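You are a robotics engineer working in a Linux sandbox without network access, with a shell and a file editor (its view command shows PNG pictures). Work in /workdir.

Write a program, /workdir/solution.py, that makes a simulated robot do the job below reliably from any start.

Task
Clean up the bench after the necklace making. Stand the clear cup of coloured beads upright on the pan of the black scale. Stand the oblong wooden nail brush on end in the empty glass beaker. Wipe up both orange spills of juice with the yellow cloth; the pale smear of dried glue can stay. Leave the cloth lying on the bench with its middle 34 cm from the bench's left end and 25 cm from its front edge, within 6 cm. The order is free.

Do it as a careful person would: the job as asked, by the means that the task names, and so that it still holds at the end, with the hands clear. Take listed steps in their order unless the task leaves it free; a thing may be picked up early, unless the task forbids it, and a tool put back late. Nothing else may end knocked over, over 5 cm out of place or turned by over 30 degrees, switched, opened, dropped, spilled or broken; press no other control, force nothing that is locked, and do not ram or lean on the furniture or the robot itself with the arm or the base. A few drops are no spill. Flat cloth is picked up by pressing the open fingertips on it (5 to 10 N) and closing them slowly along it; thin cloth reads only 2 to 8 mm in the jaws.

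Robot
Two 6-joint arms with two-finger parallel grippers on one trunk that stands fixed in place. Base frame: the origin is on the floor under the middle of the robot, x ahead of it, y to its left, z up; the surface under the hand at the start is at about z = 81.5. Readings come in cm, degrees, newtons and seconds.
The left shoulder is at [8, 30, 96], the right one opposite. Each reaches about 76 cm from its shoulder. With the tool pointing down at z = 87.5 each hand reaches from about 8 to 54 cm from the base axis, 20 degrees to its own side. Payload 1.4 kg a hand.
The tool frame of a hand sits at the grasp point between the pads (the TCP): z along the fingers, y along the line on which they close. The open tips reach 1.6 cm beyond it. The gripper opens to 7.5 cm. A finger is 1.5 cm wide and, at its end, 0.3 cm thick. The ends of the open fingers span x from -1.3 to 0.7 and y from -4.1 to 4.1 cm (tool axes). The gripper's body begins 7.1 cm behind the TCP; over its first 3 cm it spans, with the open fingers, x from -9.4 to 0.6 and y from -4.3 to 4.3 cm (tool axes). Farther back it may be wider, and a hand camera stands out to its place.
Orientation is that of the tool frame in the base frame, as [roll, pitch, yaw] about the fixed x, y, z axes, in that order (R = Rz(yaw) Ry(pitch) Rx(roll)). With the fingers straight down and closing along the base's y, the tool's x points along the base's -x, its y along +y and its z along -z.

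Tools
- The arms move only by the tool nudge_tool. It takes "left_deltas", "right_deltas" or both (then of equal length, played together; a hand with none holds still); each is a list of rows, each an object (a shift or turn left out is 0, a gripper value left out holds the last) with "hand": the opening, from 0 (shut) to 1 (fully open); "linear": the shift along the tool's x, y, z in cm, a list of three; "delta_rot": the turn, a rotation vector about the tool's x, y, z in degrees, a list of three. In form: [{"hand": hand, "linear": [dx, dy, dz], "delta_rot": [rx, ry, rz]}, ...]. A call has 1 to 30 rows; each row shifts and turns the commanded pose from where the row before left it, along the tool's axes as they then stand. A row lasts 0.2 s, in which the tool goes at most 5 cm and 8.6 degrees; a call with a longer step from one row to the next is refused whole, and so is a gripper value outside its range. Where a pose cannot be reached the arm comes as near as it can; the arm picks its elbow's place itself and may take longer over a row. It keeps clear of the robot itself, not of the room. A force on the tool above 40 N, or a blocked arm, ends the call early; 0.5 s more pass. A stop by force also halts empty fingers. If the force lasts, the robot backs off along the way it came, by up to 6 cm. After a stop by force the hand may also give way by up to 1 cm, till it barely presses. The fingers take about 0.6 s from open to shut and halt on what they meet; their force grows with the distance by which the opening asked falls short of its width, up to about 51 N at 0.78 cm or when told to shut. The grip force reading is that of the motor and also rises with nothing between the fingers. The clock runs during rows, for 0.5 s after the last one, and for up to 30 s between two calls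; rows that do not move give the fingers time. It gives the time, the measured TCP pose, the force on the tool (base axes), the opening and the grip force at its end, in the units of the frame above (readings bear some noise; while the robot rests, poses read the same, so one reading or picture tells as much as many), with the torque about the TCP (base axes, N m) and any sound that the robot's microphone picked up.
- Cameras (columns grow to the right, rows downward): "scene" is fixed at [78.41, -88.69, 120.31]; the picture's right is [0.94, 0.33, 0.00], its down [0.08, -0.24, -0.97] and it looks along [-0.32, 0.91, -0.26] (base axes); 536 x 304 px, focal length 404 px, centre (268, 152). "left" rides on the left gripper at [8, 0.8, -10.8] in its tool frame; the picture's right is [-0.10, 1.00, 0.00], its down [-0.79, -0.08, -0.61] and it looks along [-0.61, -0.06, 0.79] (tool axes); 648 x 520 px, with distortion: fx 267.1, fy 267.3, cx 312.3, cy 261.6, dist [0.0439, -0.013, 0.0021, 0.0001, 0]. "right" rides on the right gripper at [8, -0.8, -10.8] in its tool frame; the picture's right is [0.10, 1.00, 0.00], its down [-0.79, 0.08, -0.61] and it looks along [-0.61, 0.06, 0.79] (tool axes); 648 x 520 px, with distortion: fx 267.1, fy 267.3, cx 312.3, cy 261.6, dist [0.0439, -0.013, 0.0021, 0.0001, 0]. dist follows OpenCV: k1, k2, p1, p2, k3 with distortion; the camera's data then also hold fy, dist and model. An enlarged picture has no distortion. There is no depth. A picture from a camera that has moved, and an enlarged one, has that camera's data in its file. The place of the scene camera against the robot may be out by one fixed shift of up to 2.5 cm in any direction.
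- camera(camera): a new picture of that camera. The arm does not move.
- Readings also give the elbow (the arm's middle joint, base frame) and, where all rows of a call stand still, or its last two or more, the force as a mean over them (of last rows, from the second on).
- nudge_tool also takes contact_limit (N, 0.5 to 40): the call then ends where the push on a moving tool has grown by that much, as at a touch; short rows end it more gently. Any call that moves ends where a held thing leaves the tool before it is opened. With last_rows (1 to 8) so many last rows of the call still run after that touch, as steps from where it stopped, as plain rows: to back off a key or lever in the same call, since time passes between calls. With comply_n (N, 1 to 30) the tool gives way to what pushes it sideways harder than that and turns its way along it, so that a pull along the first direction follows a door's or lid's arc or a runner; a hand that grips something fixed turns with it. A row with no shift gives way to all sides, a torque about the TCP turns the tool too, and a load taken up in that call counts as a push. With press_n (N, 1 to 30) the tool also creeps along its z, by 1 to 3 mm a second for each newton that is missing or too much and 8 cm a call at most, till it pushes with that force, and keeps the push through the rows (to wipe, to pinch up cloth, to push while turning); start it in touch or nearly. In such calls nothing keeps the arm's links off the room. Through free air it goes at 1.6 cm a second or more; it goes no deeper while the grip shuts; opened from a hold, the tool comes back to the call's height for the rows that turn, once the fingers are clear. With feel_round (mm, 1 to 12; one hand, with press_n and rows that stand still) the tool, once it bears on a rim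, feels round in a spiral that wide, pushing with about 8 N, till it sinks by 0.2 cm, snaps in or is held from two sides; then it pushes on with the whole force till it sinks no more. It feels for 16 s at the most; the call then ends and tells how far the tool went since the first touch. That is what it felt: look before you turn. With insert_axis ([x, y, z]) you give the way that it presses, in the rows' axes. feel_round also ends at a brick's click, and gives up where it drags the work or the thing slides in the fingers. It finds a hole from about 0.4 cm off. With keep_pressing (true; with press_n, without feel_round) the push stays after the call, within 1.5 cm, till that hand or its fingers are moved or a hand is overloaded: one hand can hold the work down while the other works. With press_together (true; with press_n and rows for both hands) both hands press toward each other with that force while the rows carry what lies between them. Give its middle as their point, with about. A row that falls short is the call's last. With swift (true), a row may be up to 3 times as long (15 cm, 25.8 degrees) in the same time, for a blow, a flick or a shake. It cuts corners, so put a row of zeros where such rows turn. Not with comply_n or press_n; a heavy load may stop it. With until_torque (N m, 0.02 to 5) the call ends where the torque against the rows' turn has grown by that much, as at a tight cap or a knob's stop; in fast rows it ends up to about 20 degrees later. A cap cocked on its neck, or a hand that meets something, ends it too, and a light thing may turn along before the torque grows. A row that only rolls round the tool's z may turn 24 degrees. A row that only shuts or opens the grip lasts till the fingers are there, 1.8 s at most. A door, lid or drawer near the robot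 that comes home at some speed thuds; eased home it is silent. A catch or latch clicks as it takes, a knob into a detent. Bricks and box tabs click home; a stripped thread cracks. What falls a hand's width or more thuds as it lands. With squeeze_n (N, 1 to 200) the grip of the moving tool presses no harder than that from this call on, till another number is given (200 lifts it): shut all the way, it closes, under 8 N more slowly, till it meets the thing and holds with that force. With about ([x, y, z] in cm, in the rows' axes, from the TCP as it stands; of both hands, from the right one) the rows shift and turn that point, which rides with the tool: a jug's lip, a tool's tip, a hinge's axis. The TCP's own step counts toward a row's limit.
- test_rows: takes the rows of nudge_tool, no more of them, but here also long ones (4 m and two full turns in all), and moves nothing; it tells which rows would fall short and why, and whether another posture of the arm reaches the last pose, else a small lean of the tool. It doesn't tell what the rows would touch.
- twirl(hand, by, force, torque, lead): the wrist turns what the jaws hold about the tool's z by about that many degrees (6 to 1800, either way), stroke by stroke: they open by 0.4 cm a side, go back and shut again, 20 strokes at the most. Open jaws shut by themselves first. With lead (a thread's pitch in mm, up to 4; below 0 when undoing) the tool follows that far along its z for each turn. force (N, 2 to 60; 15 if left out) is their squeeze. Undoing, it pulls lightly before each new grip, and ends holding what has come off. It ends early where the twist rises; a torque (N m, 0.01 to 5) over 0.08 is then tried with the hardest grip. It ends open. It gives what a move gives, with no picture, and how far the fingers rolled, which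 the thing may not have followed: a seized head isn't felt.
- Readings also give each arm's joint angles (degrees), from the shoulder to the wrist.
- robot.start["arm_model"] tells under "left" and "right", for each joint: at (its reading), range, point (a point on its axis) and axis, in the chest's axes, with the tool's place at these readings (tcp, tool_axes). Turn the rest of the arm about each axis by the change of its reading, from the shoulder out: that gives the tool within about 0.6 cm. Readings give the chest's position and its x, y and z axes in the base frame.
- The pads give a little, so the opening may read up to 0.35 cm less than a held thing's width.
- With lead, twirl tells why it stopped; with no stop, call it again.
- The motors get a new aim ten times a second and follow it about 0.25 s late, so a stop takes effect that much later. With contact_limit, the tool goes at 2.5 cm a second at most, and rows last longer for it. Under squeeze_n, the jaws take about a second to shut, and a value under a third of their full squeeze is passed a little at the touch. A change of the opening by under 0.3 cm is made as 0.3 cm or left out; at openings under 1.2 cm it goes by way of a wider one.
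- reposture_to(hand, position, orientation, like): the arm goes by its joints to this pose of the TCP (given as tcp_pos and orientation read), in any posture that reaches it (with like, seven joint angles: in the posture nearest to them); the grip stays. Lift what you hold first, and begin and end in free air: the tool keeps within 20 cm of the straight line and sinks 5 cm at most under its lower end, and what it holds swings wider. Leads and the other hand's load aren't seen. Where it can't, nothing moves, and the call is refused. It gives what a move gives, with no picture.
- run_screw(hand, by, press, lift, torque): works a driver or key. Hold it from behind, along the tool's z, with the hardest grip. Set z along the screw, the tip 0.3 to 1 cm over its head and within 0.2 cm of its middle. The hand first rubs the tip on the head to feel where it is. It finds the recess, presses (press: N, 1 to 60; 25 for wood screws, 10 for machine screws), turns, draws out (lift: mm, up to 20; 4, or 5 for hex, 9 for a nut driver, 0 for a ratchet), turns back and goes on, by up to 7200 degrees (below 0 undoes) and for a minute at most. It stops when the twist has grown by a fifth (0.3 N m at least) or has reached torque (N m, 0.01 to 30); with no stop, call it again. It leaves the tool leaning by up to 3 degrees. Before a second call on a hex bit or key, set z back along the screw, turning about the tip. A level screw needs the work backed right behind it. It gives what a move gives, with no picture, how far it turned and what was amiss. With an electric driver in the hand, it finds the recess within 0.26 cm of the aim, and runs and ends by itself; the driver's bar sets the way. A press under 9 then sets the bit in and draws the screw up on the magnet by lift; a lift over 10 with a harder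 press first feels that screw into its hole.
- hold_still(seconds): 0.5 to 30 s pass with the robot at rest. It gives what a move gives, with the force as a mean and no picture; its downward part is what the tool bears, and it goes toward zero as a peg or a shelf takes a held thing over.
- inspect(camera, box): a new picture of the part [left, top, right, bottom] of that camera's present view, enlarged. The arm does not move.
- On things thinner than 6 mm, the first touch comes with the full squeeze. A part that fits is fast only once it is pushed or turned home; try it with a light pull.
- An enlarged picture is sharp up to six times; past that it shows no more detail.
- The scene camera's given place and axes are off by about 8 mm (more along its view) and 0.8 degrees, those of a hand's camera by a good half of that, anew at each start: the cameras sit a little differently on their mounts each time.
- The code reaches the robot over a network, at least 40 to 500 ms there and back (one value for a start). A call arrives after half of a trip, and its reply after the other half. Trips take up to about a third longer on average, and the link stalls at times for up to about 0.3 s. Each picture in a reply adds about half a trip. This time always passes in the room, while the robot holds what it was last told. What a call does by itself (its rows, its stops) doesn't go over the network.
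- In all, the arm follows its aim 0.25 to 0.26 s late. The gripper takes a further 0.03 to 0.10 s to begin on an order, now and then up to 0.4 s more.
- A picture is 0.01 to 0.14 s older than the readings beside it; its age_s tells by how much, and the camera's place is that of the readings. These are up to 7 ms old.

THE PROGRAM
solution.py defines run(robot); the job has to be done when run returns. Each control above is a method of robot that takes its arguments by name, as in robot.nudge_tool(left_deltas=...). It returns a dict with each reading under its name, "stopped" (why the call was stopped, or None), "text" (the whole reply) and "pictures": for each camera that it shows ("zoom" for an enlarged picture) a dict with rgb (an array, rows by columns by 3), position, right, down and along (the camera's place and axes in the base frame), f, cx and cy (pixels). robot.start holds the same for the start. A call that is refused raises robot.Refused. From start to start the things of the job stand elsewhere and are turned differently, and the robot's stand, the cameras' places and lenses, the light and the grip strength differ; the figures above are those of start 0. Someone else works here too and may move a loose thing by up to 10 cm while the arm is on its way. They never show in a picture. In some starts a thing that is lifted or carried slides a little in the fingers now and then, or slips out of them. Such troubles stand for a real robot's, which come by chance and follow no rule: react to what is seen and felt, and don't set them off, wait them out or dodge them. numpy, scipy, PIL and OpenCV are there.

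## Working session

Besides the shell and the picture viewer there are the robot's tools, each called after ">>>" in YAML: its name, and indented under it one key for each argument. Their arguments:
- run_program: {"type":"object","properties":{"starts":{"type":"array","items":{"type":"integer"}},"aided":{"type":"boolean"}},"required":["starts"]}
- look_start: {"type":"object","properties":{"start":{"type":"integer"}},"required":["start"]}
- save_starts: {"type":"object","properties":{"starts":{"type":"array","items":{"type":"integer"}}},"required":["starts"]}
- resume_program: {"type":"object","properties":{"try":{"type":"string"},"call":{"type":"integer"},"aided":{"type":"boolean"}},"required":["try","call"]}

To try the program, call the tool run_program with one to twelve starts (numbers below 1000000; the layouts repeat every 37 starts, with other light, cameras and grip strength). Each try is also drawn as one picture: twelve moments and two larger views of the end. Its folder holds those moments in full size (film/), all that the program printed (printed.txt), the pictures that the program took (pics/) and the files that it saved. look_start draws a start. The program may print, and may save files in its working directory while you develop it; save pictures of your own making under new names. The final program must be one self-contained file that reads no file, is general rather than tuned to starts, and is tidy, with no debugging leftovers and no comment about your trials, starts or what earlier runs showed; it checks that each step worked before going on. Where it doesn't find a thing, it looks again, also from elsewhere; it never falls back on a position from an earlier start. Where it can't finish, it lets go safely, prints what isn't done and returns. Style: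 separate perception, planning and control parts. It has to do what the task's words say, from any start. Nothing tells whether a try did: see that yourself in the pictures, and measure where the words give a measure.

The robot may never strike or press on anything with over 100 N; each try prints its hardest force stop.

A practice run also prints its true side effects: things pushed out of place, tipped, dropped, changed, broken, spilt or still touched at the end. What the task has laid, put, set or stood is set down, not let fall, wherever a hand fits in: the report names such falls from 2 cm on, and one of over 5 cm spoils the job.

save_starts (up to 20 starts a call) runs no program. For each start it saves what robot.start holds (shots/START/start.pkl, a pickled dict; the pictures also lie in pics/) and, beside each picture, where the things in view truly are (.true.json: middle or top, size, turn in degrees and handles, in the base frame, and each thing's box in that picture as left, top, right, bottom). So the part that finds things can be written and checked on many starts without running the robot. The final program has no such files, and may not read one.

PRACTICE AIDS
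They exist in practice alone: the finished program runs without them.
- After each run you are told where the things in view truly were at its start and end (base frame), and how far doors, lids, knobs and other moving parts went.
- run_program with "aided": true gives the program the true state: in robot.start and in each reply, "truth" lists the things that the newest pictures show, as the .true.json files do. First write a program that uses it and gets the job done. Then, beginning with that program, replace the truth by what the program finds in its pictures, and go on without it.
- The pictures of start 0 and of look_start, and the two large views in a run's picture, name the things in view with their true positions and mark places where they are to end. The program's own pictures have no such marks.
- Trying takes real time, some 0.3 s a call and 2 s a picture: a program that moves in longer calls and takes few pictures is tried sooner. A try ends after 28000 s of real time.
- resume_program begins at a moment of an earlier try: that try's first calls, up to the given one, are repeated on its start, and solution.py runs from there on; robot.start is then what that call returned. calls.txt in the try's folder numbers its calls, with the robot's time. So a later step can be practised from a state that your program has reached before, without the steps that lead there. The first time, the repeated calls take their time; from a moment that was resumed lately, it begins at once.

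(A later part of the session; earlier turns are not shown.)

View /workdir/view/b.png

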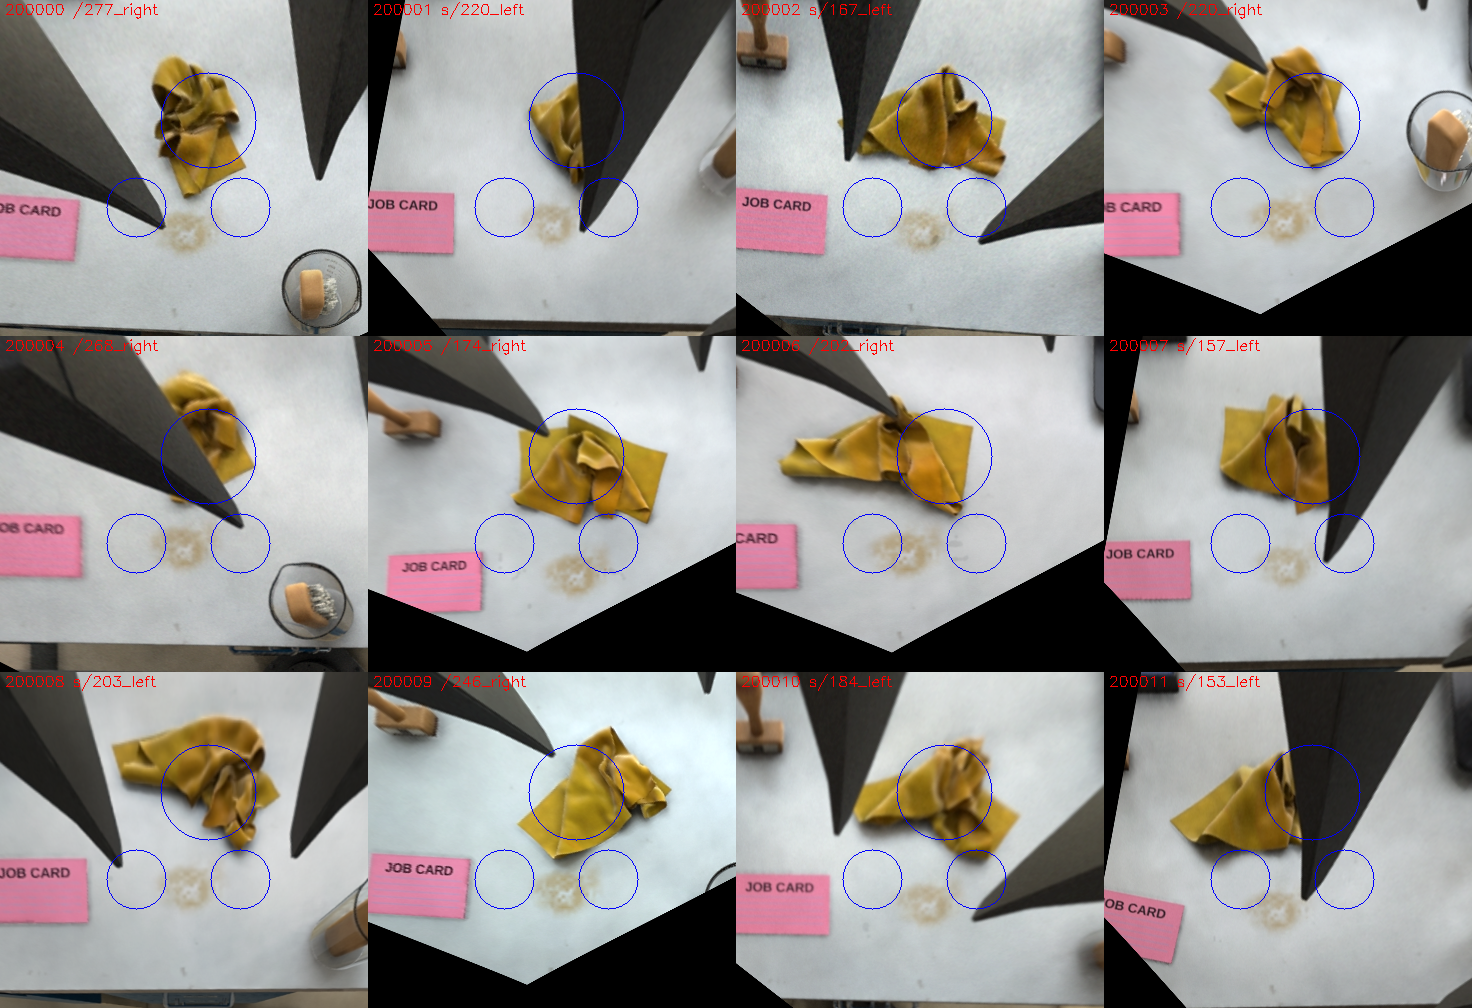

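View /workdir/view/a.png

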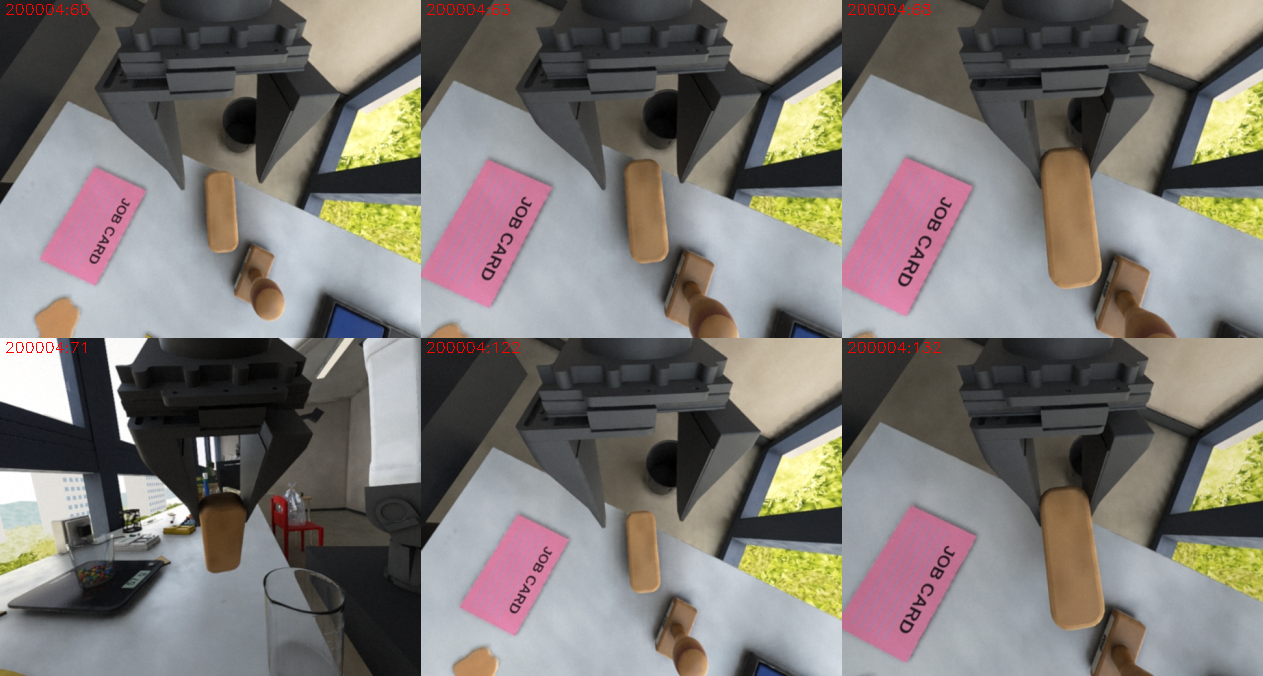

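```bash
cd /workdir && cat > solution.py <<'E'
def run(robot):
    t = robot.start["text"]
    print("\n".join(l for l in t.split("\n") if not l.startswith(("right_", "chest", "left_elbow", "left joints"))))
E
```

```text
(no output)
```

>>> resume_program:
  try: "054_start200004"
  call: 78

```text
start 200004: the program ran to its end; ended at 153 s after 0 calls; force stops 0; side effects: brush is still touched; picture: runs/056_start200004/film.png
truly, at the start (base frame, cm): bead cup middle [39.6, -24.5, 85.8], turned 173.0 degrees; kitchen scale pan top [61.8, -33.0, 83.3], turned -90.0 degrees; nail brush middle [45.9, 25.4, 83.2], turned -62.0 degrees; lab beaker middle [24.2, -19.8, 86.2], turned -147.0 degrees; cleaning cloth middle [56.2, -4.2, 81.6], its own corners [[43.9, 8.4, 81.6], [43.5, -15.5, 81.7], [67.7, -16.2, 81.6], [68.1, 7.7, 81.6]], 100% lying open; long workbench top [56.0, -55.0, 81.5], turned -90.0 degrees; index card middle [32.0, 17.0, 81.6], turned -90.0 degrees; rubber stamp middle [53.0, 20.0, 85.4], turned -90.0 degrees; plywood offcut middle [52.0, -44.0, 81.8], turned -40.0 degrees; kitchen scale middle [60.0, -33.0, 82.4], turned -90.0 degrees; ink pad middle [70.0, 16.0, 82.3], turned -90.0 degrees; left spring contact middle [61.1, -53.2, 84.1], slid to -0.0 (shut 0.0, open 0.4); right spring contact middle [61.1, -56.8, 84.1], slid to -0.0 (shut 0.0, open 0.4); plywood offcut middle [73.0, -22.0, 81.8], turned -110.0 degrees; battery charger middle [66.0, -55.0, 82.9], turned -90.0 degrees
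truly, at the end (base frame, cm): bead cup middle [59.9, -32.7, 87.6], turned 133.0 degrees; kitchen scale pan top [61.8, -33.0, 83.3], turned -90.0 degrees; nail brush middle [45.1, 26.7, 83.3], turned -60.0 degrees; lab beaker middle [24.2, -19.8, 86.2], turned -147.0 degrees; cleaning cloth middle [56.2, -4.2, 81.6], its own corners [[43.9, 8.4, 81.6], [43.5, -15.5, 81.7], [67.7, -16.2, 81.6], [68.1, 7.7, 81.6]], 100% lying open; long workbench top [56.0, -55.0, 81.5], turned -90.0 degrees; rubber stamp middle [53.0, 20.0, 85.4], turned -90.0 degrees; index card middle [32.0, 17.0, 81.6], turned -90.0 degrees; ink pad middle [70.0, 16.0, 82.3], turned -90.0 degrees; plywood offcut middle [52.0, -44.0, 81.8], turned -40.0 degrees; kitchen scale tare button middle [51.4, -38.5, 83.4], slid to -0.0 (shut 0.0, open 0.2); tools drawer middle [36.2, -2.0, 55.4], slid to 0.0 (shut 0.0, open 35.0)
truly, parts that move: left spring contact slides from 0 (shut) to 4 (open) mm: -0 at the start, -0 to -0 on the way, -0 at the end; right spring contact slides from 0 (shut) to 4 (open) mm: -0 at the start, -0 to -0 on the way, -0 at the end; charger switch turns from -12 (shut) to 12 (open) degrees: -12 at the start, -12 to -12 on the way, -12 at the end; kitchen scale tare button slides from 0 (shut) to 2 (open) mm: -0 at the start, -0 to -0 on the way, -0 at the end; tools drawer slides from 0 (shut) to 350 (open) mm: 0 at the start, 0 to 0 on the way, 0 at the end
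time: 152.7
left_tcp_pos: [43.53, 29.86, 83.91]
left_orientation: [177.6, -24.7, -58.6]
left_wrist_force: [-1.0, -0.7, 15.1]
left_torque: [0.19, 0.26, 0.02]
left_gripper_width: 3.52
left_grasp_force: 55.0
left_joint angles: [-16.4, 25.1, 0.0, 116.1, 34.4, 65.5, 105.5]
```

>>> resume_program:
  try: "054_start200004"
  call: 79

```text
start 200004: the program ran to its end; ended at 154 s after 0 calls; force stops 1, the hardest at 40 N; side effects: none; picture: runs/057_start200004/film.png
truly, at the start (base frame, cm): bead cup middle [39.6, -24.5, 85.8], turned 173.0 degrees; kitchen scale pan top [61.8, -33.0, 83.3], turned -90.0 degrees; nail brush middle [45.9, 25.4, 83.2], turned -62.0 degrees; lab beaker middle [24.2, -19.8, 86.2], turned -147.0 degrees; cleaning cloth middle [56.2, -4.2, 81.6], its own corners [[43.9, 8.4, 81.6], [43.5, -15.5, 81.7], [67.7, -16.2, 81.6], [68.1, 7.7, 81.6]], 100% lying open; long workbench top [56.0, -55.0, 81.5], turned -90.0 degrees; index card middle [32.0, 17.0, 81.6], turned -90.0 degrees; rubber stamp middle [53.0, 20.0, 85.4], turned -90.0 degrees; plywood offcut middle [52.0, -44.0, 81.8], turned -40.0 degrees; kitchen scale middle [60.0, -33.0, 82.4], turned -90.0 degrees; ink pad middle [70.0, 16.0, 82.3], turned -90.0 degrees; left spring contact middle [61.1, -53.2, 84.1], slid to -0.0 (shut 0.0, open 0.4); right spring contact middle [61.1, -56.8, 84.1], slid to -0.0 (shut 0.0, open 0.4); plywood offcut middle [73.0, -22.0, 81.8], turned -110.0 degrees; battery charger middle [66.0, -55.0, 82.9], turned -90.0 degrees
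truly, at the end (base frame, cm): bead cup middle [59.9, -32.7, 87.6], turned 133.0 degrees; kitchen scale pan top [61.8, -33.0, 83.3], turned -90.0 degrees; nail brush middle [45.1, 26.6, 83.2], turned -60.0 degrees; lab beaker middle [24.2, -19.8, 86.2], turned -147.0 degrees; cleaning cloth middle [56.2, -4.2, 81.6], its own corners [[43.9, 8.4, 81.6], [43.5, -15.5, 81.7], [67.7, -16.2, 81.6], [68.1, 7.7, 81.6]], 100% lying open; long workbench top [56.0, -55.0, 81.5], turned -90.0 degrees; rubber stamp middle [53.0, 20.0, 85.4], turned -90.0 degrees; index card middle [32.0, 17.0, 81.6], turned -90.0 degrees; ink pad middle [70.0, 16.0, 82.3], turned -90.0 degrees; plywood offcut middle [52.0, -44.0, 81.8], turned -40.0 degrees; kitchen scale tare button middle [51.4, -38.5, 83.4], slid to -0.0 (shut 0.0, open 0.2); tools drawer middle [36.2, -2.0, 55.4], slid to 0.0 (shut 0.0, open 35.0)
truly, parts that move: left spring contact slides from 0 (shut) to 4 (open) mm: -0 at the start, -0 to -0 on the way, -0 at the end; right spring contact slides from 0 (shut) to 4 (open) mm: -0 at the start, -0 to -0 on the way, -0 at the end; kitchen scale tare button slides from 0 (shut) to 2 (open) mm: -0 at the start, -0 to -0 on the way, -0 at the end; tools drawer slides from 0 (shut) to 350 (open) mm: 0 at the start, 0 to 0 on the way, 0 at the end
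time: 153.7
left_tcp_pos: [43.14, 29.89, 83.1]
left_orientation: [176.4, -24.3, -58.1]
left_wrist_force: [0.2, -0.3, 0.3]
left_mean force: [-1.57, 1.77, 16.04]
left_torque: [-0.06, -0.02, -0.03]
left_gripper_width: 4.51
left_grasp_force: 0.2
left_joint angles: [-16.6, 26.3, 0.0, 116.4, 34.2, 65.6, 105.2]
stops so far: 1, the hardest at 40 N
stopped in row 1 (left hand): the force on the tool passed its limit at 40 N (the readings are from after the stop); the commanded pose is now the measured one
```

```bash
cd /workdir && dev/build.sh; sed -n '/^def find_held_brush/,/^def /p' src/p2b_finders.py; sed -n '/^def end_grasp(/,/^PUSH_OPENING/p' src/p3_planning.py
```

```text
2200 solution.py
def find_held_brush(view, expected, wood):
    """The pose in the tool frame that fits the points `wood`, near the expected one, or None."""
    grasp = expected.inverse()

    def held(values):
        return Pose(grasp.p + values[:3],
                    grasp.R @ Rotation.from_rotvec(values[3:], degrees=True).as_matrix()).inverse()

    upward = grasp.R @ unit(view.tool.R[2] * [1, 0, 1])
    fits = [fit_outline(view, lambda v: [view.tool.apply(held(v).apply(wood))],
                        np.append(slide * upward, swing * Y),
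                        np.array([0.5, 0.1, 0.5, 0.7, 5.0, 0.7]), is_wood, falling_edge)
            for swing in (0, 12, -12) for slide in (0, 1, 2)]
    shares = [found * min(seen / 0.4, 1) for _, found, seen in fits]
    first = next(i for i, share in enumerate(shares) if share > max(shares) - 0.06)
    return held(fits[first][0]) if shares[first] > 0.55 else None


def find_stamp(views, grid):
def end_grasp(tilt):
    """The tool in the brush's frame, on its +x end and slanted towards the other end."""
    return Pose(np.array([BRUSH_LENGTH / 2 - GRIP_FROM_END, 0, GRIP_ABOVE_MIDDLE]), tool_axes(0, -tilt))


def hanging_in_beaker(beaker, yaw, lean, held):
    """The tool's pose when the held brush hangs as deep in the beaker as the fingers allow.

    `lean` is the brush's angle from upright; its middle is in the middle of the beaker.
    """
    down = -held.R[..., 0]
    axes = tool_axes(yaw, np.degrees(np.arctan2(down[..., 0], down[..., 2])) - lean)
    middle = (axes @ held.p[..., None])[..., 0]
    fingers = hand_spheres(BRUSH_RELEASE)[:, :3] @ np.swapaxes(axes, -1, -2)
    over_rim = np.abs(level_distance(fingers, middle[..., None, :]) - BEAKER_RADIUS) < 0.55
    z = np.maximum(beaker[2] - np.where(over_rim, fingers[..., 2], 1.0).min(axis=-1),
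                   beaker[2] - BEAKER_HEIGHT + 0.4 + BRUSH_LENGTH / 2 - middle[..., 2])
    return Pose((beaker - middle) * [1, 1, 0] + z[..., None] * Z, axes)


def hover_over_beaker(place, held, height=BRUSH_LENGTH + 0.5):
    return place.shifted(height * (place.R @ held.R)[..., 0])


def peek_at_beaker(model, beaker, yaw, lean, held):
    """The brush high, slanted and beside the beaker, so that the camera has the whole rim in view."""
    axes = hanging_in_beaker(beaker, yaw, lean + 15, held).R
    beside = beaker + rot(Z, yaw) @ [-3, 7.3 * model.sign, 2.6]
    return Pose(beside - axes @ held.apply(-BRUSH_LENGTH / 2 * X), axes)


def plan_insertion(model, scene, held):
    """The best yaw and lean in which an arm lowers the held brush into the beaker, and its score."""
    turn, lean = choices(np.arange(-90, 91, 7.5), (0.0, 3.0, 6.0, 9.0))
    yaw = bearing(scene.beaker - model.base) + turn
    places = hanging_in_beaker(scene.beaker, yaw, lean, held)
    others = scene.obstacles("brush", "beaker")
    stops = (peek_at_beaker(model, scene.beaker, yaw, lean, held), hover_over_beaker(places, held),
             places, places.backed(6))
    score = np.min([comfort(model, poses, BRUSH_RELEASE, others, gap=1.5) for poses in stops], axis=0)
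    best = np.argmax(np.where(score > 0, score - lean / 12 - np.abs(turn) / 200, score - 9))
    return yaw[best], lean[best], score[best] - lean[best] / 20


def end_grasp_options(models, scene, brushes):
    """For each arm, end and slant: the scores of a stack of brush poses, and how it is done."""
    obstacles = scene.obstacles("brush")
    tilts, approach = ((60, 70, 50, 80, 40), 5.0) if stands(brushes) else ((25, 30, 20, 15), APPROACH)
    for model, tilt in [(model, tilt) for model in models for tilt in tilts]:
        held = end_grasp(tilt).inverse()
        yaw, lean, putting = plan_insertion(model, scene, held)
        if putting < 0.1:
            continue
        place = hanging_in_beaker(scene.beaker, yaw, lean, held)
        for end, opening in [(end, opening) for end in (0, 1) for opening in (6.2, 5.2)]:
            picks = grasp_frame(brushes, end).times(end_grasp(tilt))
            taking = np.minimum(approach_comfort(model, picks, opening, obstacles, 0.5, approach),
                                comfort(model, picks.shifted(4 * Z), opening, obstacles, gap=0.5))
            score = (np.minimum(taking, min(putting, 1.1)) - 0.15 * (opening < 6)
                     - abs(tilt - tilts[0] - 2) / 50)
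            yield Transfer(model.side, opening, picks, place, held, score, approach)


def plan_brush(models, scene):
    """The way to take the brush by one end and lower it into the beaker, or None."""
    best = max(end_grasp_options(models, scene, scene.brush[None]),
               key=lambda plan: plan.score[0], default=None)
    if best is None or best.score[0] < (-0.3 if stands(scene.brush) else 0.35):
        return None
    return replace(best, pick=best.pick[0], score=best.score[0])


def plan_brush_turn(models, scene):
    """The way to lay the brush down anew, so that an arm can then take it by one end."""
    if stands(scene.brush):
        raise Trouble("no way to take the standing brush")
    x, y, yaw = choices(np.arange(26, 51, 4.0), np.arange(-42, 63, 4.0), np.arange(0, 180, 22.5))
    spots = Pose(np.stack([x, y, np.full(len(x), scene.brush.p[2])], axis=1), rot(Z, yaw))
    footprint = np.array([(a, b, 0) for a in np.linspace(-6, 6, 7) for b in (-3, 0, 3)])
    corners = spots.p[:, None] + footprint @ spots.R.transpose(0, 2, 1)
    own = (np.abs(grasp_frame(scene.brush, 0).local(corners)[..., :2]) < [7.5, 5]).all(axis=-1)
    on_top = (corners[..., 0] > scene.corner[0] + 2) & (corners[..., 1] < scene.corner[1] - 2)
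    spots = spots[(((scene.bare.query(corners[..., :2])[0] < 0.6) | own) & on_top).all(axis=1)]
    later = np.max([np.full(len(spots.p), -1.0)]
                   + [plan.score for plan in end_grasp_options(models, scene, spots)], axis=0)
    spots, later = spots[later > 0.4], later[later > 0.4]
    obstacles, plans = scene.obstacles("brush"), []
    for model, end, tilt, opening in [(model, end, tilt, opening) for model in models for end in (0, 1)
                                      for tilt in (0, 15, 30) for opening in (6.2, 5.2)]:
        grasp = Pose(GRIP_ABOVE_MIDDLE * Z, tool_axes(0, tilt))
        pick = grasp_frame(scene.brush, [end]).times(grasp)
        taking = approach_comfort(model, pick, opening, obstacles, 0.5)[0] - 0.15 * (opening < 6)
        for flip in (0, 1) if taking > 0 and len(later) else ():
            places = grasp_frame(spots, flip).times(grasp)
            putting = np.minimum(approach_comfort(model, places, 5.2, obstacles, 0.5), later)
            score = (putting.clip(-9, 1.2) + taking
                     - level_distance(spots.p, scene.brush.p) / 60 - tilt / 200)
            score[model.slack(model.joints_for(places)) < 4] = -9
            plans.append(Transfer(model.side, opening, pick[0], places[score.argmax()],
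                                  grasp.inverse(), score.max()))
    best = max(plans, key=lambda plan: plan.score, default=None)
    if best is None or best.score < -1:
        raise Trouble("no way to take the brush")
    return best


PUSH_OPENING, PINCH_OPENING = 4.0, 5.0
```

```bash
cd /workdir && cmp solution.py /tmp/solution_054.py && echo same && wc -l src/*.py solution.py && cat src/p5_job.py
```

```text
same
   208 src/p1_geometry.py
   201 src/p2a_views.py
   526 src/p2b_finders.py
   598 src/p3_planning.py
   209 src/p4_control.py
   458 src/p5_job.py
  2200 solution.py
  4400 total


# ======================================================================================
# The job
# ======================================================================================

PARKED = np.array([-50, 5, 89, 84, 90, -30.0])
SURVEY = np.array([PARKED, [-15, 0, 94, 84, 90, 0], [20, 0, 94, 84, 90, 0], [50, 5, 89, 84, 90, 20],
                   [45, 22, 66, 76, 90, 0], [10, 20, 70, 80, 90, 0], [-12, 25, 65, 80, 90, 0],
                   [-28, 20, 70, 80, 90, 30]])
SURVEY_SWINGS = (0, 12, -12)   # each new survey looks from other places than the last
ATTEMPTS = 8
SEARCH_REACH = 16.0


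class Moved(Trouble):
    """A thing was found in a new place, so the step needs a new plan."""


class Job:
    def __init__(self, robot):
        link = Link(robot)
        self.arms = {side: Arm(link, side) for side in SIDES}
        self.models = [arm.model for arm in self.arms.values()]
        self.eyes = {}
        self.tries = Counter()
        self.scene = Scene()

    def unfinished(self):
        """What is still to do, in order, each with the step that does it."""
        scene = self.scene
        steps = [("the cup is not on the scale", scene.cup_is_on_pan(), self.cup_to_scale),
                 ("the brush is not in the beaker", scene.brush_in_beaker, self.brush_to_beaker),
                 ("the juice is not wiped up", scene.juice_is_gone(), self.wipe),
                 ("the cloth is not in its place", scene.cloth_is_in_place(), self.lay_cloth),
                 ("the job card is not back in its place", scene.card_is_in_place(), self.tidy_card)]
        return {name: step for name, done, step in steps if not done}

    def next_step(self):
        return next((step for step in self.unfinished().values() if self.tries[step] < ATTEMPTS), None)

    def attempt(self, step):
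        """Runs a step. Returns whether the scene is still known well enough to go on."""
        self.tries[step] += 1
        try:
            step()
        except Moved as news:
            print(f"Planning anew: {news}.")
        except (Trouble, ValueError) as trouble:
            print(f"Looking again: {trouble}.")
            return False
        return True

    def work(self):
        """Does what is unfinished, with a new survey after each failure and one at the end."""
        while any(self.attempt(self.survey) for _ in SURVEY_SWINGS) and self.next_step():
            while self.next_step() and self.attempt(self.next_step()):
                pass

    # ---- moving about

    def use(self, side):
        """The arm of this side, with the other one out of its way."""
        self.arms[SIDES[side == SIDES[0]]].travel(PARKED, self.scene.obstacles())
        return self.arms[side]

    def withdraw(self):
        """Puts back what a hand still holds, lifts both hands clear and swings them aside."""
        for arm in self.arms.values():
            if arm.has_load():
                self.put_back(arm)
            elif arm.opening < 3:
                arm.open(3)
            if clearance(arm.model, arm.joints[None], arm.opening, [ANYTHING_ON_BENCH]).min() < 2:
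                arm.rise(9)
            arm.travel(PARKED, [ANYTHING_ON_BENCH, *self.scene.obstacles()])
            arm.open(FULL_OPENING)

    # ---- looking

    def tour(self, arm):
        """Pictures of the bench from high above. The first ones also calibrate the arm."""
        views, swing = [], SURVEY_SWINGS[(self.tries[self.survey] - 1) % len(SURVEY_SWINGS)]
        for posture in SURVEY + swing * np.eye(6)[0]:
            arm.travel(posture, [ANYTHING_ON_BENCH])
            views.append(arm.look())
        arm.travel(PARKED, [ANYTHING_ON_BENCH])
        if arm.side not in self.eyes:
            for calibrate in (calibrate_joints, calibrate_mount, calibrate_colour):
                calibrate(arm.model, views)
            self.eyes[arm.side] = views[0]
        return views

    def survey(self):
        self.withdraw()
        self.perceive([view for arm in self.arms.values() for view in self.tour(arm)])

    def perceive(self, views):
        """Finds everything on the bench. What is not seen keeps its last known place."""
        scene = self.scene
        if scene.corner is None:
            scene.corner = find_bench(views, Grid((8, -70), (85, 85), 0.4))
        if scene.corner is None:
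            raise Trouble("the bench's edges were not seen")
        front, left, _ = scene.corner
        grid = Grid((front - 1, -62), (82, left + 1), CLOTH_CELL)
        scene.bare = cKDTree(grid.points(0)[top_view(views, is_bench, grid, BENCH_Z)[0] > 0.6][:, :2])
        for name in ("scale", "cup", "cloth", "card"):
            self.seek(name, views, grid)
        nearby = [] if scene.beaker is None else [Grid.around(scene.beaker, SEARCH_REACH, 0.3)]
        for area in [*nearby, grid]:
            if self.seek("beaker", views, area):
                break
        self.perceive_wood(views, grid)
        if scene.spills is None:
            scene.spills = find_spills(views, Grid((front, -62), (58, left), CLOTH_CELL))
        scene.card_home = scene.card_home or scene.card

    def perceive_wood(self, views, grid):
        """Finds the brush and the stamp. Both are wooden, so each is hidden once it is known."""
        scene = self.scene
        if scene.brush is not None and scene.beaker is not None:
            grid = Grid.around(np.array([scene.brush.p, scene.beaker]), SEARCH_REACH + 4, 0.3)
        scene.brush_in_beaker = scene.beaker is not None and shows_wood_in(views, scene.beaker)
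        scene.stamp = scene.stamp and find_stamp(views, Grid.around(scene.stamp.p, 4, 0.3))
        hide(views, scene.stamp_parts())
        fade_juice(views, scene.spills)
        finder = find_lying_brush if scene.stamp is None else find_brush
        scene.brush = None if scene.brush_in_beaker else finder(views, grid)
        hide(views, scene.brush_parts())
        front, left, _ = scene.corner
        scene.stamp = scene.stamp or find_stamp(views, Grid((front, -32), (70, left), 0.3))
        hide(views, scene.stamp_parts())

    def find_brush_again(self, views, grid):
        hide(views, self.scene.stamp_parts())
        fade_juice(views, self.scene.spills)
        if stands(self.scene.brush):
            return find_standing_brush(views, grid)
        return find_lying_brush(views, grid, self.scene.brush)

    def find_standing_cup(self, views, grid):
        """The cup's foot, on the scale or on the bench."""
        scale = self.scene.scale
        if scale is not None:
            cup = find_cup(views, grid, BENCH_Z + SCALE_HEIGHT)
            half = np.array([SCALE_LENGTH, SCALE_WIDTH]) / 2
            if cup is not None and (np.abs(scale.local(cup)[:2]) < half).all():
                return cup
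        return find_cup(views, grid)

    def seek(self, name, views, grid):
        """Whether the pictures show a thing; if so, the scene takes its new place."""
        finders = {"scale": find_scale, "cup": self.find_standing_cup, "brush": self.find_brush_again,
                   "cloth": find_cloth, "beaker": partial(find_beaker, cup=self.scene.cup),
                   "card": find_card}
        found = finders[name](views, grid)
        if found is not None:
            setattr(self.scene, name, found)
        return found is not None

    def require(self, *names):
        for name in names:
            if getattr(self.scene, name) is None:
                raise Trouble(f"no {name} found")

    def place_of(self, name):
        self.require(name)
        thing = getattr(self.scene, name)
        return thing.p if isinstance(thing, Pose) else np.reshape(thing, (-1, 3)).mean(axis=0)

    def spot(self, name, view):
        """Finds a thing round its last known place in one picture. Returns how far it has moved."""
        before = self.place_of(name)
        if not self.seek(name, [view], Grid.around(before, SEARCH_REACH, 0.2)):
            raise Trouble(f"the {name} is out of sight")
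        return level_distance(self.place_of(name), before)

    def look_down_on(self, points):
        side, pose = plan_look(self.eyes.values(), points, self.scene.obstacles())
        arm = self.use(side)
        arm.open(FULL_OPENING)
        arm.travel(pose, self.scene.obstacles())
        return arm.look()

    # ---- taking and setting down

    def close_in(self, arm, name, plan):
        """Brings the open hand to a grasp, looking at the thing on the way and following it."""
        grasp = plan.pick
        arm.open(plan.opening)
        arm.travel(standoff(grasp, plan.approach), self.scene.obstacles())
        for back in (plan.approach, APPROACH / 2):
            arm.settle(standoff(grasp, back), within=0.4)
            moved = self.spot(name, arm.look())
            axes = grasp.times(plan.held).R
            if name == "brush":
                ends = grasp_frame(self.scene.brush, [0, 1]).R
                axes = ends[np.argmax(ends[:, :, 1] @ axes[:, 1])]
            seen = Pose(self.place_of(name), axes).times(plan.held.inverse())
            if moved > 2.0 or np.linalg.norm(grasp.turn_to(seen)) > 12:
                arm.glide(standoff(grasp, plan.approach))
                raise Moved(f"the {name} has moved")
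            grasp = seen
        arm.settle(grasp)
        return grasp

    def take(self, name, plan, points, force, widths):
        """Grips a thing and checks by the opening that it is between the fingers."""
        arm = self.use(plan.side)
        home = self.close_in(arm, name, plan).times(plan.held)
        arm.grip(force)
        if not widths[0] < arm.opening < widths[1]:
            arm.open(plan.opening)
            raise Trouble(f"the fingers did not shut on the {name}")
        arm.load = Load(name, points, plan.held, home, arm.opening, min(plan.opening, arm.opening + 2))
        return arm

    def hover(self, arm, place):
        """Carries the load to just above a pose."""
        goal = place.times(arm.load.held.inverse()).shifted(arm.load.hover * Z)
        arm.carry(goal, self.scene.obstacles(arm.load.name))
        arm.settle(goal, within=0.3)

    def set_down(self, arm):
        """Lowers the hovering load till it bears on what is under it, lets go and draws back."""
        arm.glide(arm.tool.shifted(-(arm.load.hover + 0.5) * Z), speed=CREEP)
        arm.open(arm.load.release, steps=4)
        arm.glide(standoff(arm.tool, APPROACH))

    def put_back(self, arm):
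        """Sets the load down where it was taken or, if no way leads there, right under the hand."""
        try:
            self.hover(arm, arm.load.home)
        except Trouble:
            if not arm.has_load():
                raise
            lowest = arm.tool.apply(arm.carried)[:, 2].min()
            arm.glide(arm.tool.shifted((BENCH_Z + arm.load.hover - lowest) * Z))
        self.set_down(arm)

    # ---- the cup

    def cup_to_scale(self):
        scene = self.scene
        self.require("cup", "scale")
        plan = plan_cup(self.models, scene)
        arm = self.take("cup", plan, CUP_POINTS, 15, (0.15, 1.2))
        place = plan.place.times(plan.held)
        self.hover(arm, place)
        view = arm.look()
        foot = view.tool.times(plan.held).p
        seen = find_cup([view], Grid.around(foot, 8, 0.2), foot[2])
        if seen is None or level_distance(seen, foot) > 2.5:
            raise Trouble("the cup does not hang in the hand as it should")
        if not scale_is_at(view, scene.scale):
            raise Trouble("the scale is not under the cup")
        self.set_down(arm)
        scene.cup = place.p
        self.spot("cup", arm.look())
        if not scene.cup_is_on_pan():
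            raise Trouble("the cup is not on the pan")

    # ---- the brush

    def take_brush(self, plan):
        return self.take("brush", plan, BRUSH_POINTS, 50, (BRUSH_WIDTH - 1.2, BRUSH_WIDTH + 0.6))

    def turn_brush(self):
        """Lays the brush down anew, so that it can be taken by one end."""
        plan = plan_brush_turn(self.models, self.scene)
        arm = self.take_brush(plan)
        place = plan.place.times(plan.held)
        self.hover(arm, place)
        self.set_down(arm)
        self.scene.brush = place
        self.spot("brush", arm.look())

    def brush_to_beaker(self):
        scene = self.scene
        self.require("brush", "beaker")
        plan = plan_brush(self.models, scene)
        if plan is None:
            self.turn_brush()
            plan = plan_brush(self.models, scene)
        if plan is None:
            raise Moved("the brush still lies awkwardly")
        arm = self.take_brush(plan)
        wood = arm.load.home.local(scene.brush.apply(BRUSH_WOOD))
        arm.glide(arm.tool.shifted(4 * Z))
        self.check_brush(arm, wood)
        self.lower_into_beaker(arm, self.bring_over_beaker(arm, wood))
        scene.brush = None
        scene.brush_in_beaker = shows_wood_in([arm.look()], scene.beaker)
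        if not scene.brush_in_beaker:
            raise Trouble("the brush does not show in the beaker")

    def check_brush(self, arm, wood):
        """Measures how the brush sits in the hand now. Returns the picture, with the brush blanked."""
        view = arm.look()
        seen = find_held_brush(view, arm.load.held, wood)
        if seen is None:
            raise Trouble("the brush does not sit in the hand as it should")
        arm.load.held = seen
        hide([view], [view.tool.times(seen).apply(BRUSH_BODY)])
        return view

    def bring_over_beaker(self, arm, wood):
        """Carries the brush till it hangs over the beaker's middle. Returns the pose to lower it to."""
        scene, load = self.scene, arm.load
        for _ in range(ATTEMPTS):
            yaw, lean, score = plan_insertion(arm.model, scene, load.held)
            if score < -0.4:
                raise Trouble("the beaker is out of this hand's reach")
            surroundings = Prism(upright(scene.beaker), scene.beaker[2], BEAKER_RADIUS + 10)
            arm.travel(peek_at_beaker(arm.model, scene.beaker, yaw, lean, load.held),
                       scene.obstacles("brush") + [surroundings], CARRY)
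            held = load.held
            moved = self.spot("beaker", self.check_brush(arm, wood))
            if moved > 1.5 or np.linalg.norm(held.turn_to(load.held)) > 8:
                continue
            held = load.held
            place = hanging_in_beaker(scene.beaker, yaw, lean, held)
            arm.glide(hover_over_beaker(place, held, BRUSH_LENGTH + 1.5), speed=CARRY)
            arm.settle(hover_over_beaker(place, held))
            view = self.check_brush(arm, wood)
            lower_ends = [pose.apply(-BRUSH_LENGTH / 2 * X) for pose in (held, load.held)]
            if beaker_is_at(view, scene.beaker) and np.linalg.norm(np.subtract(*lower_ends)) < 0.7:
                load.held = held
                return place
        raise Trouble("the brush does not come to rest over the beaker")

    def lower_into_beaker(self, arm, place):
        held = arm.load.held
        try:
            for height in (BRUSH_LENGTH - 3.5, 1.5):
                arm.settle(hover_over_beaker(place, held, height), within=0.3)
            arm.glide(place, speed=CREEP)
        except Trouble:
            if arm.has_load():
                arm.glide(hover_over_beaker(place, held, BRUSH_LENGTH + 2))
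            raise
        arm.open(BRUSH_RELEASE)
        arm.draw_back(8, 5)

    # ---- the cloth

    def inspect_cloth(self):
        """Finds where the cloth lies and what is left of the juice."""
        scene = self.scene
        middle = self.place_of("cloth")
        views = [self.look_down_on(np.concatenate([scene.cloth[::40], middle + circle(15, count=24)]))]
        if scene.spills is not None:
            margin = np.concatenate([scene.spills[::20] + step for step in circle(4, count=4)])
            if views[0].sees(margin).min() < 0.5:
                views.append(self.look_down_on(margin))
        if not self.seek("cloth", views, Grid.around(middle, SEARCH_REACH + 14, CLOTH_CELL)):
            raise Trouble("the cloth is out of sight")
        if scene.spills is not None:
            view = views[-1]
            grid = Grid(scene.spills.min(axis=0) - 4, scene.spills.max(axis=0) + 4, JUICE_CELL)
            cloth = find_cloth([view], Grid.around(middle, SEARCH_REACH + 14, CLOTH_CELL))
            hide([view], scene.brush_parts() + scene.stamp_parts() + scene.cup_parts())
            scene.juice = find_juice(view, grid, scene.cloth if cloth is None else cloth, scene.spills,
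                                     scene.spills if scene.juice is None else scene.juice)

    def drag_cloth(self, way):
        """Pinches the cloth at the first point of a way, takes it along the rest and lets go."""
        scene = self.scene
        side, (pinch, *poses) = plan_drag(self.models, scene, way)
        arm = self.use(side)
        arm.open(PINCH_OPENING)
        arm.travel(standoff(pinch, APPROACH), scene.obstacles())
        arm.settle(standoff(pinch, APPROACH / 2), within=0.6)
        view = arm.look()
        around = way[0] + circle(2.0, count=12)
        if sample(is_cloth(view), view.project(around))[view.sees(around) > 0.5].mean() < 0.7:
            arm.glide(standoff(pinch, APPROACH))
            self.inspect_cloth()
            raise Moved("the cloth is not under the fingers")
        arm.settle(pinch.shifted(0.8 * Z), within=0.4)
        arm.pinch()
        if arm.opening < 0.12:
            raise Trouble("the fingers did not catch the cloth")
        arm.load = Load("cloth", np.array([1.6 * Z]), upright([0, 0, 0]), pinch.shifted(Z),
                        arm.opening, PINCH_OPENING)
        arm.settle(pinch.shifted(1.2 * Z), within=0.5)
        arm.glide(*poses, speed=WIPE)
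        arm.open(PINCH_OPENING)
        arm.glide(standoff(poses[-1], APPROACH))
        scene.cloth = scene.cloth + (scene.cloth_goal() - self.place_of("cloth"))
        self.inspect_cloth()

    def look_at_beaker(self):
        return self.spot("beaker", self.look_down_on(self.scene.beaker + circle(6, count=12)))

    def slide_beaker_aside(self):
        """Cradles the beaker's foot between the open fingers' edges and slides it off the juice."""
        scene = self.scene
        self.look_at_beaker()
        if scene.beaker_home is None:
            scene.beaker_home = scene.beaker
        plan = plan_push(self.models, scene) if scene.beaker_is_on_juice() else None
        if plan is None:
            return
        side, start, end = plan
        arm = self.use(side)
        arm.open(PUSH_OPENING)
        arm.travel(standoff(start, APPROACH), scene.obstacles())
        arm.settle(standoff(start, APPROACH), within=0.4)
        arm.settle(start, within=0.4)
        arm.glide(end, speed=CREEP)
        clear = end.shifted(2 * unit(start.p - end.p))
        arm.glide(clear, standoff(clear, APPROACH))
        scene.beaker = scene.beaker + end.p - start.p - 1.5 * unit(end.p - start.p)
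        if self.look_at_beaker() > 1.5:
            raise Moved("the beaker has not slid as planned")

    def wipe(self):
        self.require("spills")
        if self.scene.juice is None:
            self.inspect_cloth()
        if not self.scene.juice_is_gone():
            if self.scene.beaker_is_on_juice():
                self.slide_beaker_aside()
            self.drag_cloth(wiping_way(self.scene))

    def lay_cloth(self):
        self.require("cloth")
        self.drag_cloth(laying_way(self.scene))

    # ---- the job card

    def look_at_card(self):
        self.spot("card", self.look_down_on(self.scene.card.p + circle(9, count=12)))

    def tidy_card(self):
        """Slides the card back if the cloth has dragged it along."""
        scene = self.scene
        self.look_at_card()
        if scene.card_is_in_place():
            return
        side, start, end = plan_card_slide(self.models, scene)
        arm = self.use(side)
        arm.open(FULL_OPENING)
        arm.travel(standoff(start, APPROACH), scene.obstacles())
        arm.settle(standoff(start, APPROACH / 2), within=0.6)
        arm.settle(start.shifted(0.8 * Z), within=0.4)
        arm.slide(start, end)
        arm.glide(standoff(end, APPROACH))
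        self.look_at_card()


def run(robot):
    job = Job(robot)
    job.work()
    for name in job.unfinished():
        print(f"Not done: {name}.")
```

```bash
cd /workdir && cat src/p4_control.py
```

```text
# ======================================================================================
# Control: moving an arm and its hand
# ======================================================================================

FAST, CARRY, SLOW, WIPE, CREEP = 3.6, 1.8, 1.0, 0.6, 0.4   # cm in a row of 0.2 s
MOST_ROWS = 30


class Link:
    """The robot and its newest readings."""

    def __init__(self, robot):
        self.robot, self.state = robot, robot.start

    def call(self, name, **arguments):
        try:
            reply = getattr(self.robot, name)(**arguments)
        except self.robot.Refused as refusal:
            raise Trouble(f"the robot refused a move: {refusal}") from refusal
        if "time" in reply:
            self.state = reply
        return reply


def paced(model, path, speed):
    """Postures along a path, one for each row, starting and stopping softly."""
    poses = model.read_pose(path)
    turns = Rotation.from_matrix(poses.R)
    effort = np.maximum(np.linalg.norm(np.diff(poses.p, axis=0), axis=1) / speed,
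                        np.degrees((turns[:-1].inv() * turns[1:]).magnitude()) / min(4 * speed, 7.5))
    run = np.append(0, np.cumsum(effort + 1e-6))
    count = int(np.ceil(run[-1])) + 2
    shares = np.minimum(np.minimum(np.arange(count), np.arange(count)[::-1]) / 3 + 1 / 3, 1)
    marks = np.append(0, np.cumsum(shares)) * run[-1] / shares.sum()
    return np.stack([np.interp(marks, run, joint) for joint in path.T], axis=1)


@dataclass
class Load:
    """A thing in the hand."""

    name: str
    points: np.ndarray   # its surface, in its own frame
    held: Pose           # its pose in the tool frame
    home: Pose           # its pose before it was lifted
    width: float         # the opening that it gave
    release: float       # the opening that lets it go

    @property
    def hover(self):
        """How high it is held before it is set down. The brush needs room to swing in the fingers."""
        return 4.0 if self.name == "brush" else 1.5


class Arm:
    """Moves one arm by true poses. Rows are relative, so each move starts from the readings."""

    def __init__(self, link, side):
        self.link, self.side = link, side
        self.model = ArmModel(side, link.state)
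        self.load = None

    def reading(self, name):
        return self.link.state[f"{self.side}_{name}"]

    @property
    def joints(self):
        return np.delete(self.reading("joint angles"), 2)

    @property
    def tool(self):
        return self.model.true_pose(self.joints)

    @property
    def opening(self):
        return self.reading("gripper_width")

    @property
    def carried(self):
        """The points of the load in the tool frame."""
        return self.load and self.load.held.apply(self.load.points)

    def can_reach(self, pose):
        return self.model.slack(self.model.joints_for(pose)) > 2

    def has_load(self):
        return self.load is not None and self.opening > 0.45 * self.load.width

    def nudge(self, rows, **options):
        """Sends rows in one call. Returns why they were cut short, or None."""
        reply = self.link.call("nudge_tool", **options, **{f"{self.side}_deltas": rows})
        return reply["stopped"] or next((key for key in reply if "out of reach" in key), None)

    def play(self, rows, **options):
        for first in range(0, len(rows), MOST_ROWS):
            stop = self.nudge(rows[first:first + MOST_ROWS], **options)
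            if stop:
                raise Trouble(f"the {self.side} arm stopped: {stop}")
            if self.load is not None and not self.has_load():
                raise Trouble(f"the {self.load.name} has left the fingers")

    def follow(self, legs, speed):
        """Goes along legs of joint postures, the first of which begins where the arm is."""
        rows = []
        for leg in legs:
            if not np.isfinite(leg).all() or self.model.slack(leg[-1]) < -1:
                raise Trouble(f"the {self.side} arm cannot reach there")
            poses = self.model.read_pose(paced(self.model, leg, speed))
            rows += [{"linear": poses[i].local(poses.p[i + 1]).tolist(),
                      "delta_rot": poses[i].turn_to(poses[i + 1]).tolist()}
                     for i in range(len(poses.p) - 1)]
        self.play(rows)

    def travel(self, goal, obstacles, speed=FAST):
        """Goes to a posture or pose by a route that keeps clear of the obstacles."""
        q = self.model.joints_for(goal) if isinstance(goal, Pose) else goal
        if self.model.slack(q) < 0:
            raise Trouble(f"the {self.side} arm cannot reach there")
        if np.abs(q - self.joints).max() > 1.5:
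            legs = plan_route(self.model, self.joints, q, self.opening, obstacles, self.carried)
            self.follow(legs, speed)

    def carry(self, goal, obstacles):
        """Takes the load to a pose, level and low. All but the cup may go another way if need be."""
        legs = plan_level_route(self.model, self.tool, goal, self.opening, obstacles, self.carried)
        if legs is not None:
            self.follow(legs, SLOW)
        elif self.load.name != "cup":
            self.travel(goal, obstacles, CARRY)
        else:
            raise Trouble("no free way for the cup")

    def glide(self, *poses, speed=SLOW):
        """Goes through the poses in straight lines, without a stop."""
        lines = [straight_line(self.model, a, b) for a, b in zip([self.tool, *poses], poses)]
        self.follow([np.concatenate(lines)], speed)

    def settle(self, pose, speed=SLOW, within=0.2):
        """Goes straight to a pose and takes out what the soft joints leave of the way."""
        for lag in (2.5, 1.5, 1.3, 1.0):
            tool = self.tool
            if np.linalg.norm(pose.p - tool.p) < within and np.linalg.norm(tool.turn_to(pose)) < 1.2:
                return
            self.glide(pose, speed=speed)
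            if np.linalg.norm(pose.p - self.tool.p) > lag:
                raise Trouble(f"something holds the {self.side} hand back")

    def rise(self, height):
        """Lifts the hand as far as it can, leaning it or shifting it to keep it in reach."""
        tool = self.tool
        inward = unit((self.model.base - tool.p) * [1, 1, 0])
        for share, lean, back in zip(*choices((1, 0.7, 0.4), (0, 8, -8, 16, 24), (0, 3))):
            pose = Pose(tool.p + share * height * Z + back * inward,
                        rot(np.cross(Z, inward), lean) @ tool.R)
            if self.can_reach(pose):
                self.glide(pose, speed=CARRY)
                return

    def draw_back(self, length, height):
        """Draws the fingers back along themselves, then on and up as far as that is in reach."""
        tool = self.tool
        ends = [tool.backed(3 + share * (length - 3)).shifted(rise * height * Z)
                for share, rise in zip(*choices((1, 0.6, 0.3), (1, 0.6, 0.3)))]
        self.glide(tool.backed(3).shifted(Z), *[end for end in ends if self.can_reach(end)][:1])

    def jaw_rows(self, width, steps):
        widths = np.linspace(self.opening, width, steps + 1)[1:]
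        return [{"hand": float(np.clip(w / FULL_OPENING, 0, 1))} for w in widths] + [{}, {}]

    def open(self, width, steps=1):
        self.load = None
        if abs(width - self.opening) > 0.3:
            self.play(self.jaw_rows(width, steps))

    def grip(self, force):
        self.play(self.jaw_rows(0, 1), squeeze_n=force)

    def pinch(self):
        """Presses the open fingertips on the cloth just under them, draws them together and lifts."""
        self.play([{}] * 8, press_n=7)
        for steps in (12, 4, 3):   # folds that give way between the fingers end the call early
            if not self.nudge(self.jaw_rows(0, steps), press_n=7, squeeze_n=50):
                break
        self.lift_off()

    def slide(self, start, end):
        """Presses the open fingertips on a card just under them, takes it along and lifts.

        A card turns with the fingers only while it slides, so the way swings from side to side.
        """
        self.play([{}] * 8, press_n=3)
        way = self.tool.line_to(end.times(start.inverse()).times(self.tool), np.inf, 9.0)
        self.glide(*[pose.shifted(3 * (-1) ** k * X) for k, pose in enumerate(way)],
                   way[-1].shifted(1.5 * unit(end.p - start.p)), speed=WIPE)
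        self.lift_off()

    def lift_off(self):
        """Takes back a press, until the fingertips begin to rise."""
        pressed = self.tool.p[2]
        for _ in range(8):
            self.glide(self.tool.backed(1.0))
            if self.tool.p[2] > pressed + 0.4:
                return

    def look(self):
        picture = self.link.call("camera", camera=self.side)["pictures"][self.side]
        return View(picture, self.model, self.joints, self.opening)
```

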